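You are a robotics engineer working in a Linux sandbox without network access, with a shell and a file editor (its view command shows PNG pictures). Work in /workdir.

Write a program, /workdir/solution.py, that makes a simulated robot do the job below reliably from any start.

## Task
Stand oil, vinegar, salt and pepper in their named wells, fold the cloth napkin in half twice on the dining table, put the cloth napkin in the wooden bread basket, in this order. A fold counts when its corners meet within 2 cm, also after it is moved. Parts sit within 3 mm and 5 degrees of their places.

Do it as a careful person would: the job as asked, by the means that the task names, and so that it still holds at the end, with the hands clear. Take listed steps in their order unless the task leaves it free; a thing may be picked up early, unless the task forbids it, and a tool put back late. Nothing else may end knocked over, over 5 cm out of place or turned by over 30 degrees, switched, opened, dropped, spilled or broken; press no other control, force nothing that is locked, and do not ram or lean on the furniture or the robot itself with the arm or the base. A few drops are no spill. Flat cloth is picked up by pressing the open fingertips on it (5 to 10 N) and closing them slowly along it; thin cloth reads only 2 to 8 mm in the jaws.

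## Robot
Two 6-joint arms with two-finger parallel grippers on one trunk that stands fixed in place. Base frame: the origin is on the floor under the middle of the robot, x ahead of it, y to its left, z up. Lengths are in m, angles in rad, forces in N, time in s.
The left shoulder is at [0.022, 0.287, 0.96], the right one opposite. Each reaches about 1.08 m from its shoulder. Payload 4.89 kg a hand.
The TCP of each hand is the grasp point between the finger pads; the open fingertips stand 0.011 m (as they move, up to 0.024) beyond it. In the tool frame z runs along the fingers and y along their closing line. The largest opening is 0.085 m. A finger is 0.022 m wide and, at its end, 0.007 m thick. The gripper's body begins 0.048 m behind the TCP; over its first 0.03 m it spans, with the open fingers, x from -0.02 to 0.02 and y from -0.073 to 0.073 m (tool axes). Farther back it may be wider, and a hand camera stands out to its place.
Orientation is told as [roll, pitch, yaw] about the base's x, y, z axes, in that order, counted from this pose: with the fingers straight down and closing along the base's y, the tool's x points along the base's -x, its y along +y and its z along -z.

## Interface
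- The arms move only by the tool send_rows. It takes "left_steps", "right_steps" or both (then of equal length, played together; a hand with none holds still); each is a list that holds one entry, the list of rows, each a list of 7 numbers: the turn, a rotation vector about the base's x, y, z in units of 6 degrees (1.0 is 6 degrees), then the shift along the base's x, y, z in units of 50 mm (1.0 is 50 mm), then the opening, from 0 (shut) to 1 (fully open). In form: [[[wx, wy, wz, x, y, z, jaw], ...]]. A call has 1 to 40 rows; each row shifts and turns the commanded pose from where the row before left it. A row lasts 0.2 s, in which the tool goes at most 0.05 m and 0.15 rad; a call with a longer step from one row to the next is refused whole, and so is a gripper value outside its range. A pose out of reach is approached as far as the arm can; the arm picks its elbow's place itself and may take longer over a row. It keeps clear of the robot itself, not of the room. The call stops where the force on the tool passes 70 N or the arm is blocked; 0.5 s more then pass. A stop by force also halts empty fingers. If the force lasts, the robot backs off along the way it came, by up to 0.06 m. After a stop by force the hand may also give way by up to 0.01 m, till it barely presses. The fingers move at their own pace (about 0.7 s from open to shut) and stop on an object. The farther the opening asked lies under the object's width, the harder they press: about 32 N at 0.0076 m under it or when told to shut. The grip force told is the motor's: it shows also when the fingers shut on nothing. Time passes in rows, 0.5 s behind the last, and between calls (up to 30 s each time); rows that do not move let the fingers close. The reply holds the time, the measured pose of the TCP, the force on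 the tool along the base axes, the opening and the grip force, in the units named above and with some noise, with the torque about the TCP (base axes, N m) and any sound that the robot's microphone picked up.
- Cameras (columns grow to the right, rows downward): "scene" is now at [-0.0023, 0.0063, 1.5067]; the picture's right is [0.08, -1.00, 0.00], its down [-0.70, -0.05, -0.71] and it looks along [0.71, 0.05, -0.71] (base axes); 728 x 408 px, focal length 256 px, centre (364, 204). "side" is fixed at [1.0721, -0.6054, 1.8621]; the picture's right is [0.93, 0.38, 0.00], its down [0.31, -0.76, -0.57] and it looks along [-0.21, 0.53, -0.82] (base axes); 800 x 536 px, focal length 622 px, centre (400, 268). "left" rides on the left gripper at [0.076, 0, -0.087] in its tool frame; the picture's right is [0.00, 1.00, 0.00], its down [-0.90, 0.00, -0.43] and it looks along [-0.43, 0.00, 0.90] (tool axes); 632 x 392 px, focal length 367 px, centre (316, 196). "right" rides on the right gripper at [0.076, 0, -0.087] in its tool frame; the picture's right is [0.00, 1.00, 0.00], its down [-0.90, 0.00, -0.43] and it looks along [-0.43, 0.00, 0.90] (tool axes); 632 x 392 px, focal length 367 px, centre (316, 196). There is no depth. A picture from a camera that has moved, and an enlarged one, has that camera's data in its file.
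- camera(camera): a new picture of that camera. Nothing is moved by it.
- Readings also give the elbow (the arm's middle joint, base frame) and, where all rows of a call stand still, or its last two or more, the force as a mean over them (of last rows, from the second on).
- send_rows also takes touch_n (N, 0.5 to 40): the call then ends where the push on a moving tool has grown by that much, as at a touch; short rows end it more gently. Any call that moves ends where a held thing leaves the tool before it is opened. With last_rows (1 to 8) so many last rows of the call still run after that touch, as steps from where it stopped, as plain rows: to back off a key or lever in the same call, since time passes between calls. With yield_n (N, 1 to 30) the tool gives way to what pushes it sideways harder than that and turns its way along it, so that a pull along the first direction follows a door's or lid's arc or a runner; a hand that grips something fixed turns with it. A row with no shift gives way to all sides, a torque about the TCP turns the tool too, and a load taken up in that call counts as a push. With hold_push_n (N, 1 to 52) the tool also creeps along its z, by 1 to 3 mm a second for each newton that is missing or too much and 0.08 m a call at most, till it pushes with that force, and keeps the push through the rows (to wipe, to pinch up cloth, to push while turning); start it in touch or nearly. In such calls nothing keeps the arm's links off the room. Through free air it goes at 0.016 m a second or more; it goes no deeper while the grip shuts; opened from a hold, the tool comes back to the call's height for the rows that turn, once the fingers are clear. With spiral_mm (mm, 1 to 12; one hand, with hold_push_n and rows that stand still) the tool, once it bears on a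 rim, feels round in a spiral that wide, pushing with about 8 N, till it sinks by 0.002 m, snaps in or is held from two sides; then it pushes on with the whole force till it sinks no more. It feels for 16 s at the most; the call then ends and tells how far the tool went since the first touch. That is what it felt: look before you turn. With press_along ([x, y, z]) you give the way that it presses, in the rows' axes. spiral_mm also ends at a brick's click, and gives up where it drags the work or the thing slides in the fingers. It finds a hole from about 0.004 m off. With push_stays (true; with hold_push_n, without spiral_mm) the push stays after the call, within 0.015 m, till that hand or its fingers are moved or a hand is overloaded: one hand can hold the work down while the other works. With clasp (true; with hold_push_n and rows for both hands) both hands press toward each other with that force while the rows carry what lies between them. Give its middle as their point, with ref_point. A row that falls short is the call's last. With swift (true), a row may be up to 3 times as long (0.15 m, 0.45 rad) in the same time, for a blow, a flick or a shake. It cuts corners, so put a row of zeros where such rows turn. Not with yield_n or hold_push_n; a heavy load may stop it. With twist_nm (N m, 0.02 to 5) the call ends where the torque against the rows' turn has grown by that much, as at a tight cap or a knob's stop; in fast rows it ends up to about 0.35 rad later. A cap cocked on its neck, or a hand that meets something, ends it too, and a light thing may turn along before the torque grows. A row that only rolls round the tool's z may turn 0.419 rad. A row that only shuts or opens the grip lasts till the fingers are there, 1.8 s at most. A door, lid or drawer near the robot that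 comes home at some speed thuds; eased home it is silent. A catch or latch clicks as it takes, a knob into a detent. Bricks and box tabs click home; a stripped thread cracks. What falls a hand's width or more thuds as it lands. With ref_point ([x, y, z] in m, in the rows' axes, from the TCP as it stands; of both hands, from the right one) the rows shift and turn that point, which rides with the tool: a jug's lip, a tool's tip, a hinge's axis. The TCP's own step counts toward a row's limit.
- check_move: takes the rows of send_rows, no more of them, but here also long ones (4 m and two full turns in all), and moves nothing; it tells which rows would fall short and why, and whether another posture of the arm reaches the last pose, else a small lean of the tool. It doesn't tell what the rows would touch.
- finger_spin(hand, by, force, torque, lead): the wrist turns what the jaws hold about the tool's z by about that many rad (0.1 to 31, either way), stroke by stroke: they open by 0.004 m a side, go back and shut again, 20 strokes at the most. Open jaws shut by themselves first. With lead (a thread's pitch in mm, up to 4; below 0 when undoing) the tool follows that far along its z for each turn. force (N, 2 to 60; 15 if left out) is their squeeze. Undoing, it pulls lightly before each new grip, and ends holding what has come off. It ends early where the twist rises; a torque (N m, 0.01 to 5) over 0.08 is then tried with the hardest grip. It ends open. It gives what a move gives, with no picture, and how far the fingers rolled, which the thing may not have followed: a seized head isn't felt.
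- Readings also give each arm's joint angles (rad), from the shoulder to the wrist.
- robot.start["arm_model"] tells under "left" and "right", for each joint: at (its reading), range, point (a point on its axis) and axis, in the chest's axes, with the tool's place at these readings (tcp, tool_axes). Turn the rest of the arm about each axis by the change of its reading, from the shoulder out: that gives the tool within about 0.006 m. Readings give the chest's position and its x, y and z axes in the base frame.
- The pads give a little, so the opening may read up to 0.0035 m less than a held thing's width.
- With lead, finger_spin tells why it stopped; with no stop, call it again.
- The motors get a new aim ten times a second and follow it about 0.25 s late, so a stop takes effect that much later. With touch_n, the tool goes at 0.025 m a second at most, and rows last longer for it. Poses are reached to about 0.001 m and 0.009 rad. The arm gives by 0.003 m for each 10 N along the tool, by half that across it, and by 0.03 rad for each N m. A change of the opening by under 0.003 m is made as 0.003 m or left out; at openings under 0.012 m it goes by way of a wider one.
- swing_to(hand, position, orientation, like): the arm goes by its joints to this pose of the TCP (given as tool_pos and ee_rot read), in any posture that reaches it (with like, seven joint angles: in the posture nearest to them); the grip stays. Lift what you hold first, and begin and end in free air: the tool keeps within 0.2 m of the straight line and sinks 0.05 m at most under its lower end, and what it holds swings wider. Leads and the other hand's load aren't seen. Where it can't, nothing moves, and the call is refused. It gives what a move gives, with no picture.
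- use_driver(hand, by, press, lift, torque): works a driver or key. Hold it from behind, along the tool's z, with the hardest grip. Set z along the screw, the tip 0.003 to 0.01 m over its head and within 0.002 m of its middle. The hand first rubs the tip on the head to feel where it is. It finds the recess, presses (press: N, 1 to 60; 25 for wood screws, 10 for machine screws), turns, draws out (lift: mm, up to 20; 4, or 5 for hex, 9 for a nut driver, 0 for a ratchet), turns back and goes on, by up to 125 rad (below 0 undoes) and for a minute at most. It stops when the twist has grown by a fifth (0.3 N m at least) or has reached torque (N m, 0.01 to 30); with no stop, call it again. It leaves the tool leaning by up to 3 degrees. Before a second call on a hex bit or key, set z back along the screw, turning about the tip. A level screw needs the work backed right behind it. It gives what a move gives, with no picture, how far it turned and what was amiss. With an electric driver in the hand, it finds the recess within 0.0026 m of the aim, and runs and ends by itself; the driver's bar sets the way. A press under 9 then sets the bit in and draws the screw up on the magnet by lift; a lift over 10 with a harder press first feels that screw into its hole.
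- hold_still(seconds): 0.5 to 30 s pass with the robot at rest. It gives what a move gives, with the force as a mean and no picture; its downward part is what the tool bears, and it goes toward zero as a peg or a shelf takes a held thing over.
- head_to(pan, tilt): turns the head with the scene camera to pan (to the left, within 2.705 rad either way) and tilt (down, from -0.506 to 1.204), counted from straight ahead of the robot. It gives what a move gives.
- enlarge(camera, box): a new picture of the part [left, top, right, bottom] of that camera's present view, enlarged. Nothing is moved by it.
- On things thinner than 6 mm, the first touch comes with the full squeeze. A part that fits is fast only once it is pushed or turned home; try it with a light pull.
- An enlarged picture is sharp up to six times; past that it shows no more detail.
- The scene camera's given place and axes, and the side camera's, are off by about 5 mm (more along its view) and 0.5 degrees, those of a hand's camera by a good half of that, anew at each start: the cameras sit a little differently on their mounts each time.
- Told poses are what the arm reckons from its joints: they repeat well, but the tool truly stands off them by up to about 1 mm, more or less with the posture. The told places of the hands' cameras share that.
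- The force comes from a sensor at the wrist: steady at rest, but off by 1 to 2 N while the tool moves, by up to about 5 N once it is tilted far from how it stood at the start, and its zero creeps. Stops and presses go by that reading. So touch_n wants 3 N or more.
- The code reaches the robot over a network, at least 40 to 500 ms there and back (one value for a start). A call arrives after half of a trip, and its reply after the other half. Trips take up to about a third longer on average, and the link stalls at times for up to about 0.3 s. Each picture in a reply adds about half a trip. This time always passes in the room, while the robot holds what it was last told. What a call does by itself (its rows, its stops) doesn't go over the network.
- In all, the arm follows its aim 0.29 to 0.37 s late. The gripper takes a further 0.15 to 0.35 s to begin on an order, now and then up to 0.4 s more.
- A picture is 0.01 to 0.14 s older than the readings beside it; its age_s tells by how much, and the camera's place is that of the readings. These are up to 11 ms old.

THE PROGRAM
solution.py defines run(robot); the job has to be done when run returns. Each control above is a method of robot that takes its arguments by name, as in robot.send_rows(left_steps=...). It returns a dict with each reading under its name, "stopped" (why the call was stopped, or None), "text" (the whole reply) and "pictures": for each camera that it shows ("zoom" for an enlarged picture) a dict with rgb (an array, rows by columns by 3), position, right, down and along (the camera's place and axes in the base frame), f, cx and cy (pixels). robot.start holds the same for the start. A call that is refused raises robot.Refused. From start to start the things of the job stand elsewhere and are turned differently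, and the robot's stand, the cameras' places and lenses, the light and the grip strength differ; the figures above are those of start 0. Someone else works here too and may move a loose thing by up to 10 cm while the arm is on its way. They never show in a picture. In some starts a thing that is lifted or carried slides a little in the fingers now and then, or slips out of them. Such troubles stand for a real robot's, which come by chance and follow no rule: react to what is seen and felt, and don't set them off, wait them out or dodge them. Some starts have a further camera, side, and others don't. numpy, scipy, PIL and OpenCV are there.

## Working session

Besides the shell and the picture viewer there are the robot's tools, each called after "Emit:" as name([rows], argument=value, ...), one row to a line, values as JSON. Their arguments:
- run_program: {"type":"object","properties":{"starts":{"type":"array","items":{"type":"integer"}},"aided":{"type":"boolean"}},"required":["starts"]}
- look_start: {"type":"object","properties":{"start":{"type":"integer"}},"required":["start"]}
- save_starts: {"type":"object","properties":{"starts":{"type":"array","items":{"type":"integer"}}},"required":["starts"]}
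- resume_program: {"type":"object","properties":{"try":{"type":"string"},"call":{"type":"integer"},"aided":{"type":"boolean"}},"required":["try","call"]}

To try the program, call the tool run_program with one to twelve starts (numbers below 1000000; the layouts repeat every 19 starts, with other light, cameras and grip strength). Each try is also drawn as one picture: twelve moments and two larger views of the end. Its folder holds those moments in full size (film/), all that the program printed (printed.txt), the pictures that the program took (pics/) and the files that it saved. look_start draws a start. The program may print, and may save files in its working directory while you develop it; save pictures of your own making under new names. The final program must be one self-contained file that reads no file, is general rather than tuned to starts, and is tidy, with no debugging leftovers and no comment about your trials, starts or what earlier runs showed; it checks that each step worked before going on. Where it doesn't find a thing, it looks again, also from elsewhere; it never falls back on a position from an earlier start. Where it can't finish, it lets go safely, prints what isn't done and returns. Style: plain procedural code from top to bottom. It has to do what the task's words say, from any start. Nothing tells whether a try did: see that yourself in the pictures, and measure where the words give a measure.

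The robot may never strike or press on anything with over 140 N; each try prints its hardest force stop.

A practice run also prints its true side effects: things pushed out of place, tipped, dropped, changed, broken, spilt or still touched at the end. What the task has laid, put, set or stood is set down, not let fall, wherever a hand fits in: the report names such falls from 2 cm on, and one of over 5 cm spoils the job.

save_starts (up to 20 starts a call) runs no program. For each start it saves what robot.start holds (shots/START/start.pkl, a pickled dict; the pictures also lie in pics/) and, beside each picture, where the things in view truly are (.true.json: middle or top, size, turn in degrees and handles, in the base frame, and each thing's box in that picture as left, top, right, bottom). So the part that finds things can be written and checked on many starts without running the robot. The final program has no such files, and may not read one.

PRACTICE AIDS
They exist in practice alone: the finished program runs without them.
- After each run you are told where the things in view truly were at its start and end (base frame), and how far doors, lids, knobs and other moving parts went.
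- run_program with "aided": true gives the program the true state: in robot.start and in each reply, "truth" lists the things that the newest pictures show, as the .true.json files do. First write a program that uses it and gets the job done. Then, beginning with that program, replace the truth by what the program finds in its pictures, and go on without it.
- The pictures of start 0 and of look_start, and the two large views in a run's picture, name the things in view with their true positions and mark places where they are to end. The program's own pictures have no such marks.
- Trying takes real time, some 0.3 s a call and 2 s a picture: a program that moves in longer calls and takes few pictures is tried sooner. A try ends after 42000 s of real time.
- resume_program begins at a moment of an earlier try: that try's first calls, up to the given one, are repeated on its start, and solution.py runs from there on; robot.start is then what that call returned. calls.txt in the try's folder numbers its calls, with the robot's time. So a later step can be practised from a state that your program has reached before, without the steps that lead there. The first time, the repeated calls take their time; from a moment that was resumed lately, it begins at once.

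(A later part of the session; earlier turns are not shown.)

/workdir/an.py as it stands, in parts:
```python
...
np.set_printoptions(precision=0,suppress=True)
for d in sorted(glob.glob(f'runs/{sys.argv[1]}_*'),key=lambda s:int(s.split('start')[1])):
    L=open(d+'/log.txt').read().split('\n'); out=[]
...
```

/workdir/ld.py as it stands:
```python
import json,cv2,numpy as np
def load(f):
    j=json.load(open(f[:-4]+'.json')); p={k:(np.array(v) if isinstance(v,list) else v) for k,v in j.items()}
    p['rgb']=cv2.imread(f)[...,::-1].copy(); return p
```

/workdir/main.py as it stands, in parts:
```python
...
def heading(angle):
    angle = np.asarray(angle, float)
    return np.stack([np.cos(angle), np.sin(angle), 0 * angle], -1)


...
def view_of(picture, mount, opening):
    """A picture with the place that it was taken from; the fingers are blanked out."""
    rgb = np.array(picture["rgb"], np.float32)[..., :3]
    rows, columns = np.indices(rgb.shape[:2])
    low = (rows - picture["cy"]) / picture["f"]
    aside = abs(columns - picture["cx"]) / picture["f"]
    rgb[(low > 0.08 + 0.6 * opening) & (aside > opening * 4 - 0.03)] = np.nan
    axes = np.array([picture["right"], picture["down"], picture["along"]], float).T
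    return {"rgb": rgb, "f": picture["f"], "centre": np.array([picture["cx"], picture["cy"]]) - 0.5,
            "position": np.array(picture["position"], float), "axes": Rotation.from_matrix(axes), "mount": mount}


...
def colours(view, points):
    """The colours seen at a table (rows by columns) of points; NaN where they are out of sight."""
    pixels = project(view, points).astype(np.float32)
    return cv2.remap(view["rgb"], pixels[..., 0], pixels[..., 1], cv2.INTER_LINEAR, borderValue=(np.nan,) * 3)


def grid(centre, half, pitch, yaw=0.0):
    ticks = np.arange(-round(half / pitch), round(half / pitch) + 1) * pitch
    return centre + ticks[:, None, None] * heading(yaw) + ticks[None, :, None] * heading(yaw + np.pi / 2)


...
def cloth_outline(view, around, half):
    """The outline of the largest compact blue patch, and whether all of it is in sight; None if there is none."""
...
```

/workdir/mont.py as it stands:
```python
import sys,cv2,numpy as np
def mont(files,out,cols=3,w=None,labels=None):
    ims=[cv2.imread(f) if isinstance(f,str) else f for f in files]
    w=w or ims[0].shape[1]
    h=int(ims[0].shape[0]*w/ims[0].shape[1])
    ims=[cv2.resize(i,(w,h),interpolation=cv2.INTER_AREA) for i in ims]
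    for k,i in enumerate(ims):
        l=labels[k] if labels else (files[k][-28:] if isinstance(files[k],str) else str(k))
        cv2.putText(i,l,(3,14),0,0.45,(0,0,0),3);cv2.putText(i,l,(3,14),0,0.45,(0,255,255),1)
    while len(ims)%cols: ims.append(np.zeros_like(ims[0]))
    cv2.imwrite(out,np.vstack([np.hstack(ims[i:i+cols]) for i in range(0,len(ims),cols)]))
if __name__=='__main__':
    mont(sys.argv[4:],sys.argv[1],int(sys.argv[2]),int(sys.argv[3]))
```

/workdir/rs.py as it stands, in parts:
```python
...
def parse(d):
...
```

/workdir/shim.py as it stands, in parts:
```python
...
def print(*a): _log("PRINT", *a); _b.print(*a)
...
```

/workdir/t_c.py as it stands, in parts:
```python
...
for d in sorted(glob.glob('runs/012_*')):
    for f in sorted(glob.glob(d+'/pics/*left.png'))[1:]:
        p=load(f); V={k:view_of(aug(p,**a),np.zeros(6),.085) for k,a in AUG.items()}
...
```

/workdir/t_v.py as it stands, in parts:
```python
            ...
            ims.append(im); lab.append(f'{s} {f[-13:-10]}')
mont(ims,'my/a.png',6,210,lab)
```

Emit:
run_program(starts=[177,545,512,517,559,578,518,528,522,567,515,516], aided=true)

```text
start 177: the program ran to its end; ended at 371 s after 258 calls; force stops 0; side effects: none; picture: runs/018_start177/film.png
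truly, at the start (base frame, m): oil cruet middle [0.925, -0.285, 0.816], turned 0.0 degrees; vinegar cruet middle [0.85, -0.195, 0.816], turned 0.0 degrees; salt cellar middle [0.925, -0.195, 0.803], turned 0.0 degrees; pepper pot middle [0.85, -0.285, 0.803], turned 0.0 degrees; cloth napkin middle [0.821, 0.051, 0.751], its own corners [[0.686, -0.125, 0.751], [0.985, -0.085, 0.751], [0.951, 0.217, 0.751], [0.651, 0.177, 0.751]], 100% lying open; dining table top [1.0, 0.05, 0.75], turned 0.0 degrees; wooden bread basket top [0.793, 0.338, 0.754], turned -101.0 degrees; cruet stand middle [0.72, -0.24, 0.779], turned -90.0 degrees; cruet board middle [0.8, -0.24, 0.758], turned -90.0 degrees; wooden bread basket middle [0.793, 0.338, 0.77], turned -101.0 degrees
truly, at the end (base frame, m): oil cruet middle [0.762, -0.204, 0.824], turned 0.0 degrees; vinegar cruet middle [0.762, -0.275, 0.824], turned 0.0 degrees; salt cellar middle [0.691, -0.204, 0.811], turned 1.0 degrees; pepper pot middle [0.692, -0.276, 0.811], turned 9.0 degrees; cloth napkin middle [0.797, 0.367, 0.759], its own corners [[0.85, 0.273, 0.755], [0.859, 0.282, 0.757], [0.853, 0.286, 0.755], [0.844, 0.298, 0.755]], 25% lying open; dining table top [1.0, 0.05, 0.75], turned 0.0 degrees; wooden bread basket top [0.796, 0.367, 0.754], turned -101.0 degrees; cruet stand middle [0.72, -0.24, 0.779], turned -90.0 degrees; wooden bread basket middle [0.796, 0.367, 0.77], turned -101.0 degrees; cruet board middle [0.8, -0.24, 0.758], turned -90.0 degrees
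truly, parts that move: green mailer left front ear turns from 90 (shut) to 0 (open) degrees: -0 at the start, -0 to -0 on the way, -0 at the end; green mailer front wall turns from 90 (shut) to 0 (open) degrees: 0 at the start, 0 to 0 on the way, 0 at the end; green mailer right front ear turns from 90 (shut) to 0 (open) degrees: -0 at the start, -0 to -0 on the way, -0 at the end
All done.

start 545: the program ran to its end; ended at 345 s after 232 calls; force stops 0; side effects: none; picture: runs/018_start545/film.png
truly, at the start (base frame, m): oil cruet middle [0.925, -0.285, 0.816], turned 0.0 degrees; vinegar cruet middle [0.85, -0.195, 0.816], turned 0.0 degrees; salt cellar middle [0.925, -0.195, 0.803], turned 0.0 degrees; pepper pot middle [0.85, -0.285, 0.803], turned 0.0 degrees; cloth napkin middle [0.821, 0.051, 0.751], its own corners [[0.686, -0.125, 0.751], [0.985, -0.085, 0.751], [0.952, 0.217, 0.751], [0.651, 0.177, 0.751]], 100% lying open; dining table top [1.0, 0.05, 0.75], turned 0.0 degrees; wooden bread basket top [0.745, 0.385, 0.754], turned -87.0 degrees; cruet stand middle [0.72, -0.24, 0.779], turned -90.0 degrees; cruet board middle [0.8, -0.24, 0.758], turned -90.0 degrees
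truly, at the end (base frame, m): oil cruet middle [0.762, -0.205, 0.824], turned 0.0 degrees; vinegar cruet middle [0.763, -0.276, 0.824], turned 0.0 degrees; salt cellar middle [0.691, -0.204, 0.811], turned 17.0 degrees; pepper pot middle [0.692, -0.277, 0.811], turned 0.0 degrees; cloth napkin middle [0.749, 0.382, 0.758], its own corners [[0.828, 0.303, 0.755], [0.829, 0.317, 0.759], [0.822, 0.31, 0.755], [0.823, 0.316, 0.755]], 25% lying open; dining table top [1.0, 0.05, 0.75], turned 0.0 degrees; wooden bread basket top [0.745, 0.385, 0.754], turned -87.0 degrees; wooden bread basket middle [0.745, 0.385, 0.77], turned -87.0 degrees; cruet stand middle [0.72, -0.24, 0.779], turned -90.0 degrees; cruet board middle [0.8, -0.24, 0.758], turned -90.0 degrees
truly, parts that move: green mailer right front ear turns from 90 (shut) to 0 (open) degrees: -0 at the start, -0 to -0 on the way, -0 at the end; green mailer front wall turns from 90 (shut) to 0 (open) degrees: 0 at the start, 0 to 0 on the way, 0 at the end; green mailer left front ear turns from 90 (shut) to 0 (open) degrees: -0 at the start, -0 to -0 on the way, -0 at the end
All done.

start 512: the program ran to its end; ended at 150 s after 112 calls; force stops 0; side effects: none; picture: runs/018_start512/film.png
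truly, at the start (base frame, m): oil cruet middle [0.925, -0.285, 0.816], turned 0.0 degrees; vinegar cruet middle [0.85, -0.195, 0.816], turned 0.0 degrees; salt cellar middle [0.925, -0.195, 0.803], turned 0.0 degrees; pepper pot middle [0.85, -0.285, 0.803], turned 0.0 degrees; cloth napkin middle [0.821, 0.051, 0.751], its own corners [[0.686, -0.125, 0.751], [0.985, -0.085, 0.751], [0.952, 0.217, 0.751], [0.651, 0.177, 0.751]], 100% lying open; dining table top [1.0, 0.05, 0.75], turned 0.0 degrees; wooden bread basket top [0.755, 0.343, 0.754], turned -97.0 degrees; cruet stand middle [0.72, -0.24, 0.779], turned -90.0 degrees; cruet board middle [0.8, -0.24, 0.758], turned -90.0 degrees; wooden bread basket middle [0.755, 0.343, 0.77], turned -97.0 degrees
truly, at the end (base frame, m): oil cruet middle [0.762, -0.204, 0.824], turned 0.0 degrees; vinegar cruet middle [0.762, -0.276, 0.824], turned 0.0 degrees; salt cellar middle [0.893, -0.29, 0.786], turned -20.0 degrees; pepper pot middle [0.85, -0.285, 0.803], turned 0.0 degrees; cloth napkin middle [0.821, 0.051, 0.751], its own corners [[0.686, -0.125, 0.751], [0.985, -0.085, 0.751], [0.952, 0.217, 0.751], [0.651, 0.177, 0.751]], 100% lying open; dining table top [1.0, 0.05, 0.75], turned 0.0 degrees; wooden bread basket top [0.755, 0.343, 0.754], turned -97.0 degrees; wooden bread basket middle [0.755, 0.343, 0.77], turned -97.0 degrees; cruet stand middle [0.72, -0.24, 0.779], turned -90.0 degrees; cruet board middle [0.8, -0.24, 0.758], turned -90.0 degrees
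Stopped: the salt was not found standing.
Not done: salt, pepper, first fold, second fold, napkin in the basket

start 517: the program ran to its end; ended at 334 s after 214 calls; force stops 0; side effects: none; picture: runs/018_start517/film.png
truly, at the start (base frame, m): oil cruet middle [0.925, -0.285, 0.816], turned 0.0 degrees; vinegar cruet middle [0.85, -0.195, 0.816], turned 0.0 degrees; salt cellar middle [0.925, -0.195, 0.803], turned 0.0 degrees; pepper pot middle [0.85, -0.285, 0.803], turned 0.0 degrees; cloth napkin middle [0.821, 0.051, 0.751], its own corners [[0.686, -0.125, 0.751], [0.985, -0.085, 0.751], [0.952, 0.217, 0.751], [0.651, 0.177, 0.751]], 100% lying open; dining table top [1.0, 0.05, 0.75], turned 0.0 degrees; wooden bread basket top [0.771, 0.339, 0.754], turned -75.0 degrees; cruet stand middle [0.72, -0.24, 0.779], turned -90.0 degrees; cruet board middle [0.8, -0.24, 0.758], turned -90.0 degrees
truly, at the end (base frame, m): oil cruet middle [0.761, -0.204, 0.824], turned 0.0 degrees; vinegar cruet middle [0.762, -0.277, 0.824], turned 0.0 degrees; salt cellar middle [0.691, -0.205, 0.811], turned 0.0 degrees; pepper pot middle [0.692, -0.277, 0.811], turned -6.0 degrees; cloth napkin middle [0.776, 0.339, 0.759], its own corners [[0.871, 0.282, 0.755], [0.867, 0.292, 0.762], [0.866, 0.288, 0.755], [0.855, 0.298, 0.755]], 25% lying open; dining table top [1.0, 0.05, 0.75], turned 0.0 degrees; wooden bread basket top [0.771, 0.339, 0.754], turned -75.0 degrees; cruet stand middle [0.72, -0.24, 0.779], turned -90.0 degrees; wooden bread basket middle [0.771, 0.339, 0.77], turned -75.0 degrees; cruet board middle [0.8, -0.24, 0.758], turned -90.0 degrees
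truly, parts that move: green mailer right front ear turns from 90 (shut) to 0 (open) degrees: -0 at the start, -0 to -0 on the way, -0 at the end; green mailer front wall turns from 90 (shut) to 0 (open) degrees: 0 at the start, 0 to 0 on the way, 0 at the end; green mailer left front ear turns from 90 (shut) to 0 (open) degrees: -0 at the start, -0 to -0 on the way, -0 at the end
All done.

start 559: the program ran to its end; ended at 320 s after 198 calls; force stops 0; side effects: none; picture: runs/018_start559/film.png
truly, at the start (base frame, m): oil cruet middle [0.925, -0.285, 0.816], turned 0.0 degrees; vinegar cruet middle [0.85, -0.195, 0.816], turned 0.0 degrees; salt cellar middle [0.925, -0.195, 0.803], turned 0.0 degrees; pepper pot middle [0.85, -0.285, 0.803], turned 0.0 degrees; cloth napkin middle [0.821, 0.051, 0.751], its own corners [[0.686, -0.125, 0.751], [0.985, -0.085, 0.751], [0.952, 0.217, 0.751], [0.651, 0.177, 0.751]], 100% lying open; dining table top [1.0, 0.05, 0.75], turned 0.0 degrees; wooden bread basket top [0.781, 0.388, 0.754], turned -119.0 degrees; cruet stand middle [0.72, -0.24, 0.779], turned -90.0 degrees
truly, at the end (base frame, m): oil cruet middle [0.763, -0.205, 0.824], turned 0.0 degrees; vinegar cruet middle [0.762, -0.277, 0.824], turned 0.0 degrees; salt cellar middle [0.692, -0.204, 0.811], turned 0.0 degrees; pepper pot middle [0.692, -0.276, 0.811], turned 1.0 degrees; cloth napkin middle [0.783, 0.39, 0.758], its own corners [[0.803, 0.282, 0.755], [0.803, 0.29, 0.759], [0.812, 0.291, 0.755], [0.814, 0.295, 0.756]], 26% lying open; dining table top [1.0, 0.05, 0.75], turned 0.0 degrees; wooden bread basket top [0.781, 0.388, 0.754], turned -119.0 degrees; wooden bread basket middle [0.781, 0.388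, 0.77], turned -119.0 degrees; cruet stand middle [0.72, -0.24, 0.779], turned -90.0 degrees; cruet board middle [0.8, -0.24, 0.758], turned -90.0 degrees
truly, parts that move: green mailer right front ear turns from 90 (shut) to 0 (open) degrees: -0 at the start, -0 to -0 on the way, -0 at the end; green mailer front wall turns from 90 (shut) to 0 (open) degrees: 0 at the start, 0 to 0 on the way, 0 at the end; green mailer left front ear turns from 90 (shut) to 0 (open) degrees: -0 at the start, -0 to -0 on the way, -0 at the end
All done.

start 578: the program ran to its end; ended at 358 s after 200 calls; force stops 0; side effects: none; picture: runs/018_start578/film.png
truly, at the start (base frame, m): oil cruet middle [0.925, -0.285, 0.816], turned 0.0 degrees; vinegar cruet middle [0.85, -0.195, 0.816], turned 0.0 degrees; salt cellar middle [0.925, -0.195, 0.803], turned 0.0 degrees; pepper pot middle [0.85, -0.285, 0.803], turned 0.0 degrees; cloth napkin middle [0.821, 0.051, 0.751], its own corners [[0.686, -0.125, 0.751], [0.985, -0.085, 0.751], [0.952, 0.217, 0.751], [0.651, 0.177, 0.751]], 100% lying open; dining table top [1.0, 0.05, 0.75], turned 0.0 degrees; wooden bread basket top [0.781, 0.388, 0.754], turned -119.0 degrees; cruet stand middle [0.72, -0.24, 0.779], turned -90.0 degrees
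truly, at the end (base frame, m): oil cruet middle [0.762, -0.204, 0.824], turned 0.0 degrees; vinegar cruet middle [0.762, -0.276, 0.824], turned 0.0 degrees; salt cellar middle [0.692, -0.204, 0.811], turned 6.0 degrees; pepper pot middle [0.692, -0.276, 0.811], turned 0.0 degrees; cloth napkin middle [0.79, 0.392, 0.76], its own corners [[0.818, 0.292, 0.756], [0.816, 0.298, 0.759], [0.837, 0.297, 0.755], [0.829, 0.298, 0.756]], 25% lying open; dining table top [1.0, 0.05, 0.75], turned 0.0 degrees; wooden bread basket top [0.781, 0.388, 0.754], turned -119.0 degrees; wooden bread basket middle [0.781, 0.388, 0.77], turned -119.0 degrees; cruet stand middle [0.72, -0.24, 0.779], turned -90.0 degrees; cruet board middle [0.8, -0.24, 0.758], turned -90.0 degrees
truly, parts that move: green mailer right front ear turns from 90 (shut) to 0 (open) degrees: -0 at the start, -0 to -0 on the way, -0 at the end; green mailer front wall turns from 90 (shut) to 0 (open) degrees: 0 at the start, 0 to 0 on the way, 0 at the end; green mailer left front ear turns from 90 (shut) to 0 (open) degrees: -0 at the start, -0 to -0 on the way, -0 at the end
All done.

start 518: the program ran to its end; ended at 305 s after 197 calls; force stops 0; side effects: none; picture: runs/018_start518/film.png
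truly, at the start (base frame, m): oil cruet middle [0.925, -0.285, 0.816], turned 0.0 degrees; vinegar cruet middle [0.85, -0.195, 0.816], turned 0.0 degrees; salt cellar middle [0.925, -0.195, 0.803], turned 0.0 degrees; pepper pot middle [0.85, -0.285, 0.803], turned 0.0 degrees; cloth napkin middle [0.821, 0.051, 0.751], its own corners [[0.686, -0.125, 0.751], [0.985, -0.085, 0.751], [0.952, 0.217, 0.751], [0.651, 0.177, 0.751]], 100% lying open; dining table top [1.0, 0.05, 0.75], turned 0.0 degrees; wooden bread basket top [0.789, 0.403, 0.754], turned -66.0 degrees; cruet stand middle [0.72, -0.24, 0.779], turned -90.0 degrees; cruet board middle [0.8, -0.24, 0.758], turned -90.0 degrees; wooden bread basket middle [0.789, 0.403, 0.77], turned -66.0 degrees
truly, at the end (base frame, m): oil cruet middle [0.762, -0.205, 0.824], turned 0.0 degrees; vinegar cruet middle [0.762, -0.277, 0.824], turned 0.0 degrees; salt cellar middle [0.692, -0.205, 0.811], turned 0.0 degrees; pepper pot middle [0.692, -0.277, 0.811], turned 0.0 degrees; cloth napkin middle [0.791, 0.401, 0.758], its own corners [[0.896, 0.359, 0.755], [0.891, 0.371, 0.76], [0.887, 0.372, 0.755], [0.884, 0.367, 0.755]], 25% lying open; dining table top [1.0, 0.05, 0.75], turned 0.0 degrees; wooden bread basket top [0.789, 0.403, 0.754], turned -66.0 degrees; cruet stand middle [0.72, -0.24, 0.779], turned -90.0 degrees; wooden bread basket middle [0.789, 0.403, 0.77], turned -66.0 degrees; cruet board middle [0.8, -0.24, 0.758], turned -90.0 degrees
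truly, parts that move: green mailer right front ear turns from 90 (shut) to 0 (open) degrees: -0 at the start, -0 to -0 on the way, -0 at the end; green mailer front wall turns from 90 (shut) to 0 (open) degrees: 0 at the start, 0 to 0 on the way, 0 at the end; green mailer left front ear turns from 90 (shut) to 0 (open) degrees: -0 at the start, -0 to -0 on the way, -0 at the end
All done.

start 528: the program ran to its end; ended at 319 s after 201 calls; force stops 0; side effects: none; picture: runs/018_start528/film.png
truly, at the start (base frame, m): oil cruet middle [0.925, -0.285, 0.816], turned 0.0 degrees; vinegar cruet middle [0.85, -0.195, 0.816], turned 0.0 degrees; salt cellar middle [0.925, -0.195, 0.803], turned 0.0 degrees; pepper pot middle [0.85, -0.285, 0.803], turned 0.0 degrees; cloth napkin middle [0.821, 0.051, 0.751], its own corners [[0.686, -0.125, 0.751], [0.985, -0.085, 0.751], [0.952, 0.217, 0.751], [0.651, 0.177, 0.751]], 100% lying open; dining table top [1.0, 0.05, 0.75], turned 0.0 degrees; wooden bread basket top [0.797, 0.402, 0.754], turned -113.0 degrees; cruet stand middle [0.72, -0.24, 0.779], turned -90.0 degrees; cruet board middle [0.8, -0.24, 0.758], turned -90.0 degrees
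truly, at the end (base frame, m): oil cruet middle [0.761, -0.203, 0.824], turned -1.0 degrees; vinegar cruet middle [0.762, -0.277, 0.824], turned 0.0 degrees; salt cellar middle [0.692, -0.204, 0.811], turned 0.0 degrees; pepper pot middle [0.692, -0.276, 0.811], turned 0.0 degrees; cloth napkin middle [0.801, 0.402, 0.758], its own corners [[0.836, 0.298, 0.755], [0.852, 0.311, 0.759], [0.842, 0.306, 0.755], [0.843, 0.312, 0.756]], 26% lying open; dining table top [1.0, 0.05, 0.75], turned 0.0 degrees; wooden bread basket top [0.797, 0.402, 0.754], turned -113.0 degrees; cruet stand middle [0.72, -0.24, 0.779], turned -90.0 degrees; wooden bread basket middle [0.797, 0.402, 0.77], turned -113.0 degrees; cruet board middle [0.8, -0.24, 0.758], turned -90.0 degrees
truly, parts that move: green mailer right front ear turns from 90 (shut) to 0 (open) degrees: -0 at the start, -0 to -0 on the way, -0 at the end; green mailer front wall turns from 90 (shut) to 0 (open) degrees: 0 at the start, 0 to 0 on the way, 0 at the end; green mailer left front ear turns from 90 (shut) to 0 (open) degrees: -0 at the start, -0 to -0 on the way, -0 at the end
All done.

start 522: the program ran to its end; ended at 296 s after 211 calls; force stops 0; side effects: none; picture: runs/018_start522/film.png
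truly, at the start (base frame, m): oil cruet middle [0.925, -0.285, 0.816], turned 0.0 degrees; vinegar cruet middle [0.85, -0.195, 0.816], turned 0.0 degrees; salt cellar middle [0.925, -0.195, 0.803], turned 0.0 degrees; pepper pot middle [0.85, -0.285, 0.803], turned 0.0 degrees; cloth napkin middle [0.821, 0.051, 0.751], its own corners [[0.686, -0.125, 0.751], [0.985, -0.085, 0.751], [0.952, 0.217, 0.751], [0.651, 0.177, 0.751]], 100% lying open; dining table top [1.0, 0.05, 0.75], turned 0.0 degrees; wooden bread basket top [0.773, 0.377, 0.754], turned -112.0 degrees; cruet stand middle [0.72, -0.24, 0.779], turned -90.0 degrees; cruet board middle [0.8, -0.24, 0.758], turned -90.0 degrees
truly, at the end (base frame, m): oil cruet middle [0.763, -0.204, 0.824], turned 0.0 degrees; vinegar cruet middle [0.763, -0.275, 0.824], turned 0.0 degrees; salt cellar middle [0.692, -0.204, 0.811], turned 2.0 degrees; pepper pot middle [0.691, -0.276, 0.811], turned 1.0 degrees; cloth napkin middle [0.774, 0.373, 0.758], its own corners [[0.81, 0.267, 0.755], [0.817, 0.279, 0.76], [0.804, 0.276, 0.755], [0.808, 0.281, 0.756]], 25% lying open; dining table top [1.0, 0.05, 0.75], turned 0.0 degrees; wooden bread basket top [0.773, 0.377, 0.754], turned -112.0 degrees; wooden bread basket middle [0.773, 0.377, 0.77], turned -112.0 degrees; cruet stand middle [0.72, -0.24, 0.779], turned -90.0 degrees; cruet board middle [0.8, -0.24, 0.758], turned -90.0 degrees
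truly, parts that move: green mailer right front ear turns from 90 (shut) to 0 (open) degrees: -0 at the start, -0 to -0 on the way, -0 at the end; green mailer front wall turns from 90 (shut) to 0 (open) degrees: 0 at the start, 0 to 0 on the way, 0 at the end; green mailer left front ear turns from 90 (shut) to 0 (open) degrees: -0 at the start, -0 to -0 on the way, -0 at the end
All done.

start 567: the program ran to its end; ended at 315 s after 216 calls; force stops 0; side effects: none; picture: runs/018_start567/film.png
truly, at the start (base frame, m): oil cruet middle [0.925, -0.285, 0.816], turned 0.0 degrees; vinegar cruet middle [0.85, -0.195, 0.816], turned 0.0 degrees; salt cellar middle [0.925, -0.195, 0.803], turned 0.0 degrees; pepper pot middle [0.85, -0.285, 0.803], turned 0.0 degrees; cloth napkin middle [0.821, 0.051, 0.751], its own corners [[0.686, -0.125, 0.751], [0.985, -0.085, 0.751], [0.951, 0.217, 0.751], [0.651, 0.177, 0.751]], 100% lying open; dining table top [1.0, 0.05, 0.75], turned 0.0 degrees; wooden bread basket top [0.787, 0.354, 0.754], turned -113.0 degrees; cruet stand middle [0.72, -0.24, 0.779], turned -90.0 degrees; cruet board middle [0.8, -0.24, 0.758], turned -90.0 degrees
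truly, at the end (base frame, m): oil cruet middle [0.762, -0.204, 0.824], turned 1.0 degrees; vinegar cruet middle [0.762, -0.276, 0.824], turned 0.0 degrees; salt cellar middle [0.693, -0.203, 0.811], turned 0.0 degrees; pepper pot middle [0.692, -0.276, 0.811], turned 0.0 degrees; cloth napkin middle [0.8, 0.391, 0.758], its own corners [[0.836, 0.285, 0.755], [0.846, 0.298, 0.761], [0.832, 0.295, 0.755], [0.838, 0.302, 0.755]], 26% lying open; dining table top [1.0, 0.05, 0.75], turned 0.0 degrees; wooden bread basket top [0.797, 0.39, 0.754], turned -113.0 degrees; cruet stand middle [0.72, -0.24, 0.779], turned -90.0 degrees; wooden bread basket middle [0.797, 0.39, 0.77], turned -113.0 degrees; cruet board middle [0.8, -0.24, 0.758], turned -90.0 degrees
truly, parts that move: green mailer left front ear turns from 90 (shut) to 0 (open) degrees: -0 at the start, -0 to -0 on the way, -0 at the end; green mailer front wall turns from 90 (shut) to 0 (open) degrees: 0 at the start, 0 to 0 on the way, 0 at the end; green mailer right front ear turns from 90 (shut) to 0 (open) degrees: -0 at the start, -0 to -0 on the way, -0 at the end
All done.

start 515: the program ran to its end; ended at 201 s after 124 calls; force stops 0; side effects: none; picture: runs/018_start515/film.png
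truly, at the start (base frame, m): oil cruet middle [0.925, -0.285, 0.816], turned 0.0 degrees; vinegar cruet middle [0.85, -0.195, 0.816], turned 0.0 degrees; salt cellar middle [0.925, -0.195, 0.803], turned 0.0 degrees; pepper pot middle [0.85, -0.285, 0.803], turned 0.0 degrees; cloth napkin middle [0.821, 0.051, 0.751], its own corners [[0.686, -0.125, 0.751], [0.985, -0.085, 0.751], [0.952, 0.217, 0.751], [0.651, 0.177, 0.751]], 100% lying open; dining table top [1.0, 0.05, 0.75], turned 0.0 degrees; wooden bread basket top [0.8, 0.367, 0.754], turned -72.0 degrees; cruet stand middle [0.72, -0.24, 0.779], turned -90.0 degrees; wooden bread basket middle [0.8, 0.367, 0.77], turned -72.0 degrees; cruet board middle [0.8, -0.24, 0.758], turned -90.0 degrees
truly, at the end (base frame, m): oil cruet middle [0.763, -0.203, 0.824], turned 0.0 degrees; vinegar cruet middle [0.762, -0.276, 0.824], turned 0.0 degrees; salt cellar middle [0.83, -0.167, 0.786], turned 82.0 degrees; pepper pot middle [0.85, -0.285, 0.803], turned 0.0 degrees; cloth napkin middle [0.821, 0.051, 0.751], its own corners [[0.686, -0.125, 0.751], [0.985, -0.085, 0.751], [0.952, 0.217, 0.751], [0.651, 0.177, 0.751]], 100% lying open; dining table top [1.0, 0.05, 0.75], turned 0.0 degrees; wooden bread basket top [0.8, 0.367, 0.754], turned -72.0 degrees; cruet stand middle [0.72, -0.24, 0.779], turned -90.0 degrees; wooden bread basket middle [0.8, 0.367, 0.77], turned -72.0 degrees; cruet board middle [0.8, -0.24, 0.758], turned -90.0 degrees
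Stopped: the salt was not found standing.
Not done: salt, pepper, first fold, second fold, napkin in the basket

start 516: the program ran to its end; ended at 274 s after 200 calls; force stops 0; side effects: none; picture: runs/018_start516/film.png
truly, at the start (base frame, m): oil cruet middle [0.925, -0.285, 0.816], turned 0.0 degrees; vinegar cruet middle [0.85, -0.195, 0.816], turned 0.0 degrees; salt cellar middle [0.925, -0.195, 0.803], turned 0.0 degrees; pepper pot middle [0.85, -0.285, 0.803], turned 0.0 degrees; cloth napkin middle [0.821, 0.051, 0.751], its own corners [[0.686, -0.125, 0.751], [0.985, -0.085, 0.751], [0.952, 0.217, 0.751], [0.651, 0.177, 0.751]], 100% lying open; dining table top [1.0, 0.05, 0.75], turned 0.0 degrees; wooden bread basket top [0.808, 0.389, 0.754], turned -73.0 degrees; cruet stand middle [0.72, -0.24, 0.779], turned -90.0 degrees
truly, at the end (base frame, m): oil cruet middle [0.761, -0.205, 0.824], turned 0.0 degrees; vinegar cruet middle [0.762, -0.276, 0.824], turned 0.0 degrees; salt cellar middle [0.692, -0.204, 0.811], turned 0.0 degrees; pepper pot middle [0.692, -0.276, 0.811], turned 0.0 degrees; cloth napkin middle [0.814, 0.386, 0.758], its own corners [[0.911, 0.329, 0.755], [0.908, 0.344, 0.76], [0.9, 0.33, 0.755], [0.899, 0.336, 0.756]], 26% lying open; dining table top [1.0, 0.05, 0.75], turned 0.0 degrees; wooden bread basket top [0.808, 0.389, 0.754], turned -73.0 degrees; cruet stand middle [0.72, -0.24, 0.779], turned -90.0 degrees; wooden bread basket middle [0.808, 0.389, 0.77], turned -73.0 degrees; cruet board middle [0.8, -0.24, 0.758], turned -90.0 degrees
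truly, parts that move: green mailer right front ear turns from 90 (shut) to 0 (open) degrees: -0 at the start, -0 to -0 on the way, -0 at the end; green mailer front wall turns from 90 (shut) to 0 (open) degrees: 0 at the start, 0 to 0 on the way, 0 at the end; green mailer left front ear turns from 90 (shut) to 0 (open) degrees: -0 at the start, -0 to -0 on the way, -0 at the end
All done.
```

```bash
cd /workdir; python3 rs.py 018; for s in 512 515; do echo == $s; sed -n '/stand_bottle vinegar -> True/,$p' runs/018_start$s/log.txt | cut -c1-240; done
```

```text
 177 t6l4m1s1p1 |1 -6,-7 -10,-2 ^11 |2 -7,-7 -22,16 8,18 ^23 M30 |3 -7,-11 -18,13 -7,3 ^32 M26 | p7.2/6.4 h7.2/6.4 p2.4 r2.4 h2.4 p6.4 h3.2 | OK 2081
 512 t3l2m1s0p0 |  | Stopped: the salt was not found standing. Not done: salt, pepper, firs 523
 515 t4l2m1s0p0 |  | Stopped: the salt was not found standing. Not done: salt, pepper, firs 672
 516 t4l4m0s0p0 |1 1,-5 0,-5 ^11 |2 2,-8 -4,7 1,12 ^22 M20 |3 -2,-15 -11,-5 -12,-11 ^28 M16 | p2.0/1.6 h2.0/2.0 p2.4 r2.4 h2.4 p4.0 h4.0 | OK 1635
 517 t5l4m1s0p0 |1 0,-6 -1,-6 ^13 |2 1,-6 -6,15 8,18 ^25 M25 |3 1,-11 -10,9 -2,-4 ^33 M23 | p6.4/2.0 h6.4/2.0 p2.9 r2.3 h2.3 p4.1 h4.1 | OK 2028
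 518 t4l4m0s0p0 |1 2,-4 0,-4 ^14 |2 2,-8 -5,6 0,9 ^20 M17 |3 0,-13 -8,-1 -3,3 ^30 M16 | p2.8/2.0 h2.0/2.0 p2.8 r2.4 h2.4 p4.0 h3.6 | OK 2024
 522 t5l4m1s0p0 |1 2,-5 -1,-5 ^13 |2 1,-9 -7,5 -2,22 ^23 M32 |3 -2,-14 -9,-2 -11,-8 ^29 M14 | p2.1/2.1 h2.1/2.1 p2.3 r2.3 h2.3 p3.2 h3.2 | OK 1879
 528 t4l4m0s0p0 |1 -11,-12 1,-11 ^14 |2 -5,-11 -2,9 2,9 ^20 M21 |3 -10,-18 -9,-3 -7,-9 ^29 M21 | p7.5/2.0 h7.3/2.0 p6.5 r2.5 h2.5 p3.5 h3.5 | OK 2012
 545 t6l4m2s0p0 |1 1,-5 -2,-5 ^22 |2 0,-11 -3,7 3,13 ^20 M24 |3 -2,-14 -6,-1 -7,-7 ^30 M14 | p2.0/1.6 h2.0/1.6 p2.4 r2.4 h2.4 p3.2 h3.2 | OK 1983
 559 t4l4m0s0p0 |1 2,-3 -2,-5 ^14 |2 3,-5 2,11 6,12 ^16 M18 |3 4,-7 7,10 7,5 ^30 M17 | p2.1/2.1 h2.1/2.1 p2.3 r2.3 h2.3 p3.1 h3.1 | OK 1927
 567 t4l4m0s0p1 |1 1,-5 0,-5 ^12 |2 1,-9 -7,5 -4,7 ^24 M17 |3 -4,-16 -9,1 -12,-8 ^27 M17 | p2.0/2.0 h2.0/2.0 p2.7 r2.3 h2.3 p7.4 h5.9 | OK 2100
 578 t4l4m0s0p0 |1 2,-5 0,-5 ^13 |2 2,-6 10,10 15,32 ^30 M40 |3 5,-4 11,6 19,9 ^40 M21 | p2.0/2.0 h2.0/2.0 p5.9 r2.7 h2.7 p2.7 h2.7 | OK 2211
== 512
 116.2 #87 w419 stand_bottle vinegar -> True
   TRUE vinegar {'centre': [0.762, -0.276, 0.824], 'size': [0.04, 0.04, 0.1], 'yaw': 0.0, 'tilt': 0, 'foot_top_z': [0.774, 0.874]}
 117.9 #89 w424 find_well salt -> [0.6922,-0.2034,0.7921]
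 119.9 #91 w432 find_bottles  -> None
 119.9 #91 w433  plan_carry  -> (0.0000, 0.0000, [[0.9249,-0.1941,0.8501],[0.8519,-0.1169,0.8501],[0.7472,-0.1211,0.8501],[0.6922,-0.2034,0.8501]])
 127.7 #95 w457  measure_bottle salt -> [0.9255,-0.1942,0.839]
   TRUE salt {'centre': [0.925, -0.195, 0.803], 'size': [0.04, 0.04, 0.075], 'yaw': 0.0, 'tilt': 0, 'foot_top_z': [0.766, 0.841]}
 127.7 #95 w457  plan_carry  -> (0.0000, 0.0000, [[0.9255,-0.1942,0.8501],[0.8523,-0.117,0.8501],[0.7474,-0.1212,0.8501],[0.6922,-0.2034,0.8501]])
    MOVED salt [ 0.925  -0.1943  0.8694] [ 0.9255 -0.1942  0.839 ] ([0.893, -0.29, 0.786], 90)
 130.6 #97 w466  grip_bottle salt -> None
 130.6 #97 w466  carry_bottle  -> False
 133.5 #99 w475 stand_bottle salt -> False
   TRUE salt {'centre': [0.893, -0.29, 0.786], 'size': [0.04, 0.04, 0.075], 'yaw': -20.0, 'tilt': 90, 'foot_top_z': [0.761, 0.811]}
 135.5 #101 w482 find_well salt -> [0.692,-0.2033,0.7921]
PRINT Stopped: the salt was not found standing.
PRINT Not done: salt, pepper, first fold, second fold, napkin in the basket
END wall 523 cpu 7
== 515
 134.7 #85 w482 stand_bottle vinegar -> True
   TRUE vinegar {'centre': [0.762, -0.277, 0.824], 'size': [0.04, 0.04, 0.1], 'yaw': 0.0, 'tilt': 0, 'foot_top_z': [0.774, 0.874]}
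 136.9 #87 w487 find_well salt -> [0.6928,-0.2034,0.7945]
 139.5 #89 w494 find_bottles  -> None
 139.5 #89 w495  plan_carry  -> (0.0000, 0.0000, [[0.9256,-0.1949,0.8525],[0.8528,-0.1175,0.8525],[0.7481,-0.1213,0.8525],[0.6928,-0.2034,0.8525]])
 148.6 #93 w516  measure_bottle salt -> [0.9252,-0.1943,0.8431]
   TRUE salt {'centre': [0.925, -0.195, 0.803], 'size': [0.04, 0.04, 0.075], 'yaw': 0.0, 'tilt': 0, 'foot_top_z': [0.766, 0.841]}
 148.6 #93 w516  plan_carry  -> (0.0000, 0.0000, [[0.9252,-0.1943,0.8525],[0.8523,-0.1171,0.8525],[0.7478,-0.1212,0.8525],[0.6928,-0.2034,0.8525]])
    MOVED salt [ 0.9246 -0.1949  0.8733] [ 0.9252 -0.1943  0.8431] ([0.83, -0.167, 0.786], 90)
 151.8 #95 w526  grip_bottle salt -> None
 151.8 #95 w526  carry_bottle  -> False
 155.4 #97 w534 stand_bottle salt -> False
   TRUE salt {'centre': [0.83, -0.167, 0.786], 'size': [0.04, 0.04, 0.075], 'yaw': 82.0, 'tilt': 90, 'foot_top_z': [0.757, 0.814]}
 157.6 #99 w541 find_well salt -> [0.6924,-0.2037,0.7945]
 175.1 #109 w596 find_bottles  -> None
 175.1 #109 w596  plan_carry  -> (0.2618, 0.1500, [[0.7951,-0.176,0.8525],[0.7848,-0.1374,0.8525],[0.7282,-0.1526,0.8525],[0.6924,-0.2037,0.8525]])
 179.7 #111 w607  measure_bottle salt -> None
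   TRUE salt {'centre': [0.83, -0.167, 0.786], 'size': [0.04, 0.04, 0.075], 'yaw': 82.0, 'tilt': 90, 'foot_top_z': [0.757, 0.814]}
 179.7 #111 w607 stand_bottle salt -> False
   TRUE salt {'centre': [0.83, -0.167, 0.786], 'size': [0.04, 0.04, 0.075], 'yaw': 82.0, 'tilt': 90, 'foot_top_z': [0.757, 0.814]}
 183.9 #113 w619 find_well salt -> [0.6923,-0.2035,0.7945]
PRINT Stopped: the salt was not found standing.
PRINT Not done: salt, pepper, first fold, second fold, napkin in the basket
END wall 672 cpu 8
```

```bash
cd /workdir
cat > tops.py <<'EOF'
"""tops.py RUN TAG: ortho pictures at the GAP moments -> my/a.png"""
import sys,glob,re,cv2,numpy as np
from main import *
from ld import load
import rs
ims=[]
for d in sorted(glob.glob(f'runs/{sys.argv[1]}_*'),key=lambda d:int(d.split('start')[1])):
    r=rs.parse(d); L=open(d+'/log.txt').read().split('\n')
    mount=np.array([float(x) for x in [l for l in L if l.startswith('   mount')][0].split('[')[1].strip(']').split()])
    fs=sorted(glob.glob(d+'/pics/*left.png'))
    for k in sys.argv[2]:
        if k not in r['gap']: continue
        c,top=r['gap'][k]; y=r['yaw'][k]; mid=c.mean(0)+(heading(y)*-.075+(heading(y+np.pi/2)*.075 if k!='1' else 0)); mid[2]=.757 if k=='3' else .753
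        best=None
        for f in fs[5:]:
            v=view_of(load(f),mount,.085)
            if v['position'][2]>1.15: continue
            o,w=cloth_outline(v,mid,.2)
            if w and np.linalg.norm(((o.min(0)+o.max(0))/2-mid)[:2])<.04 and (cv2.contourArea((o[:,:2]*1000).astype('f4'))<33000)==(k!='1'): best=v
        if best is None: continue
        h=.11 if k!='1' else .17; p=h/160
        im=np.nan_to_num(colours(best,grid(mid,h,p,y)[::-1,::-1])); im=np.clip(im*150/np.median(im[130:190,130:190,2]),0,255).astype('u1').copy()
        for q,col in zip(c,[(255,0,0),(0,255,0),(255,255,0),(255,0,255)]):
            cv2.circle(im,(int(160-(q-mid)@heading(y+np.pi/2)/p),int(160-(q-mid)@heading(y)/p)),2,col,-1)
        cv2.putText(im,f"{r['start']}:{k}",(3,14),0,.5,(255,255,0),1); ims.append(im)
n=int(sys.argv[3]) if len(sys.argv)>3 else 6
ims+=[0*ims[0]]*(-len(ims)%n)
cv2.imwrite('my/a.png',np.vstack([np.hstack(ims[i:i+n]) for i in range(0,len(ims),n)])[...,::-1])
EOF
python3 tops.py 018 23 6
```

```text
(no output)
```

View /workdir/my/a.png

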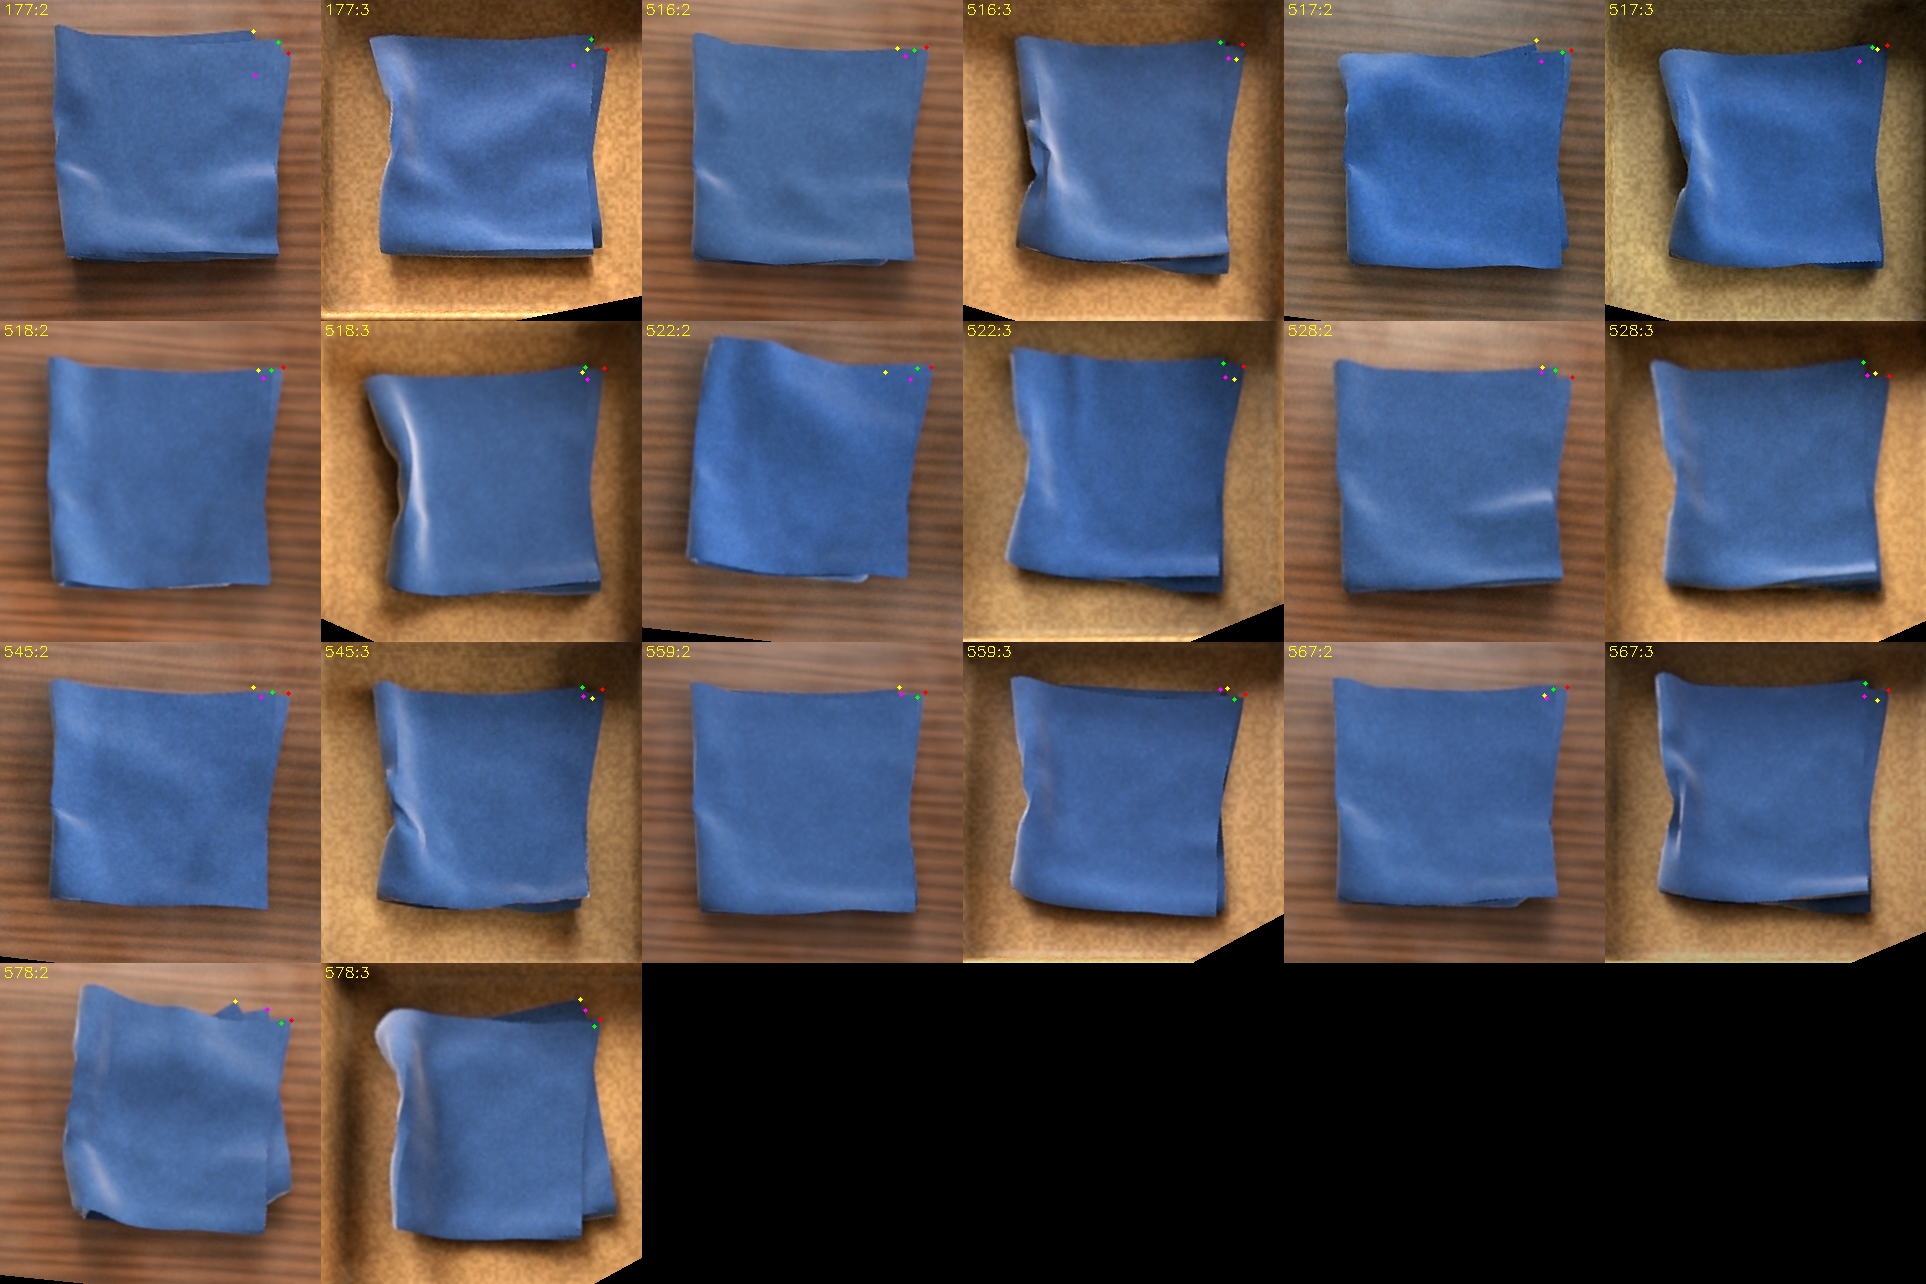

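```bash
cd /workdir
python3 - <<'EOF'
import pickle,numpy as np
np.set_printoptions(precision=3,suppress=True,linewidth=200)
s=pickle.load(open('/workdir/shots/0/start.pkl','rb'))
for k,v in s['arm_model']['right'].items(): print(k,np.array(v).tolist())
print(s['right_joint angles'])
EOF
python3 mont.py my/a.png 3 600 $(ls runs/018_start512/pics/*right.png | tail -6 | head -4) $(ls runs/018_start515/pics/*right.png | tail -5 | head -2) runs/018_start512/film/09* runs/018_start515/film/09* runs/018_start515/film/05*
```

```text
at [-0.1775, -0.13561, 0.0, 1.83033, 1.69454, 1.56888, -0.17541]
range [[-2.96706, 2.96706], [-1.65806, 1.95477], [0.0, 0.0], [0.03491, 2.86234], [-1.15192, 4.76475], [-2.96706, 2.96706], [-3.05433, 3.05433]]
point [[0.06, -0.42, 0.0], [0.0844, -0.2842, 0.0], [0.0844, -0.2842, 0.0], [0.0047, -0.403, 0.4211], [0.3876, -0.4717, 0.3726], [0.41, -0.3467, 0.3726], [0.5085, -0.3641, 0.2726]]
axis [[0.0, 0.0, 1.0], [0.1766, 0.9843, 0.0], [0.0, 0.0, 0.0], [0.1766, 0.9843, 0.0], [-0.1766, -0.9843, 0.0], [-0.9843, 0.1766, 0.0002], [0.0001, 0.002, -1.0]]
slides [False, False, False, False, False, False, False]
tcp [0.5085, -0.3638, 0.1306]
tool_axes [[-1.0, 0.0021, -0.0001], [0.0021, 1.0, 0.002], [0.0001, 0.002, -1.0]]
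[-0.178, -0.136, 0.0, 1.831, 1.695, 1.569, -0.176]
```

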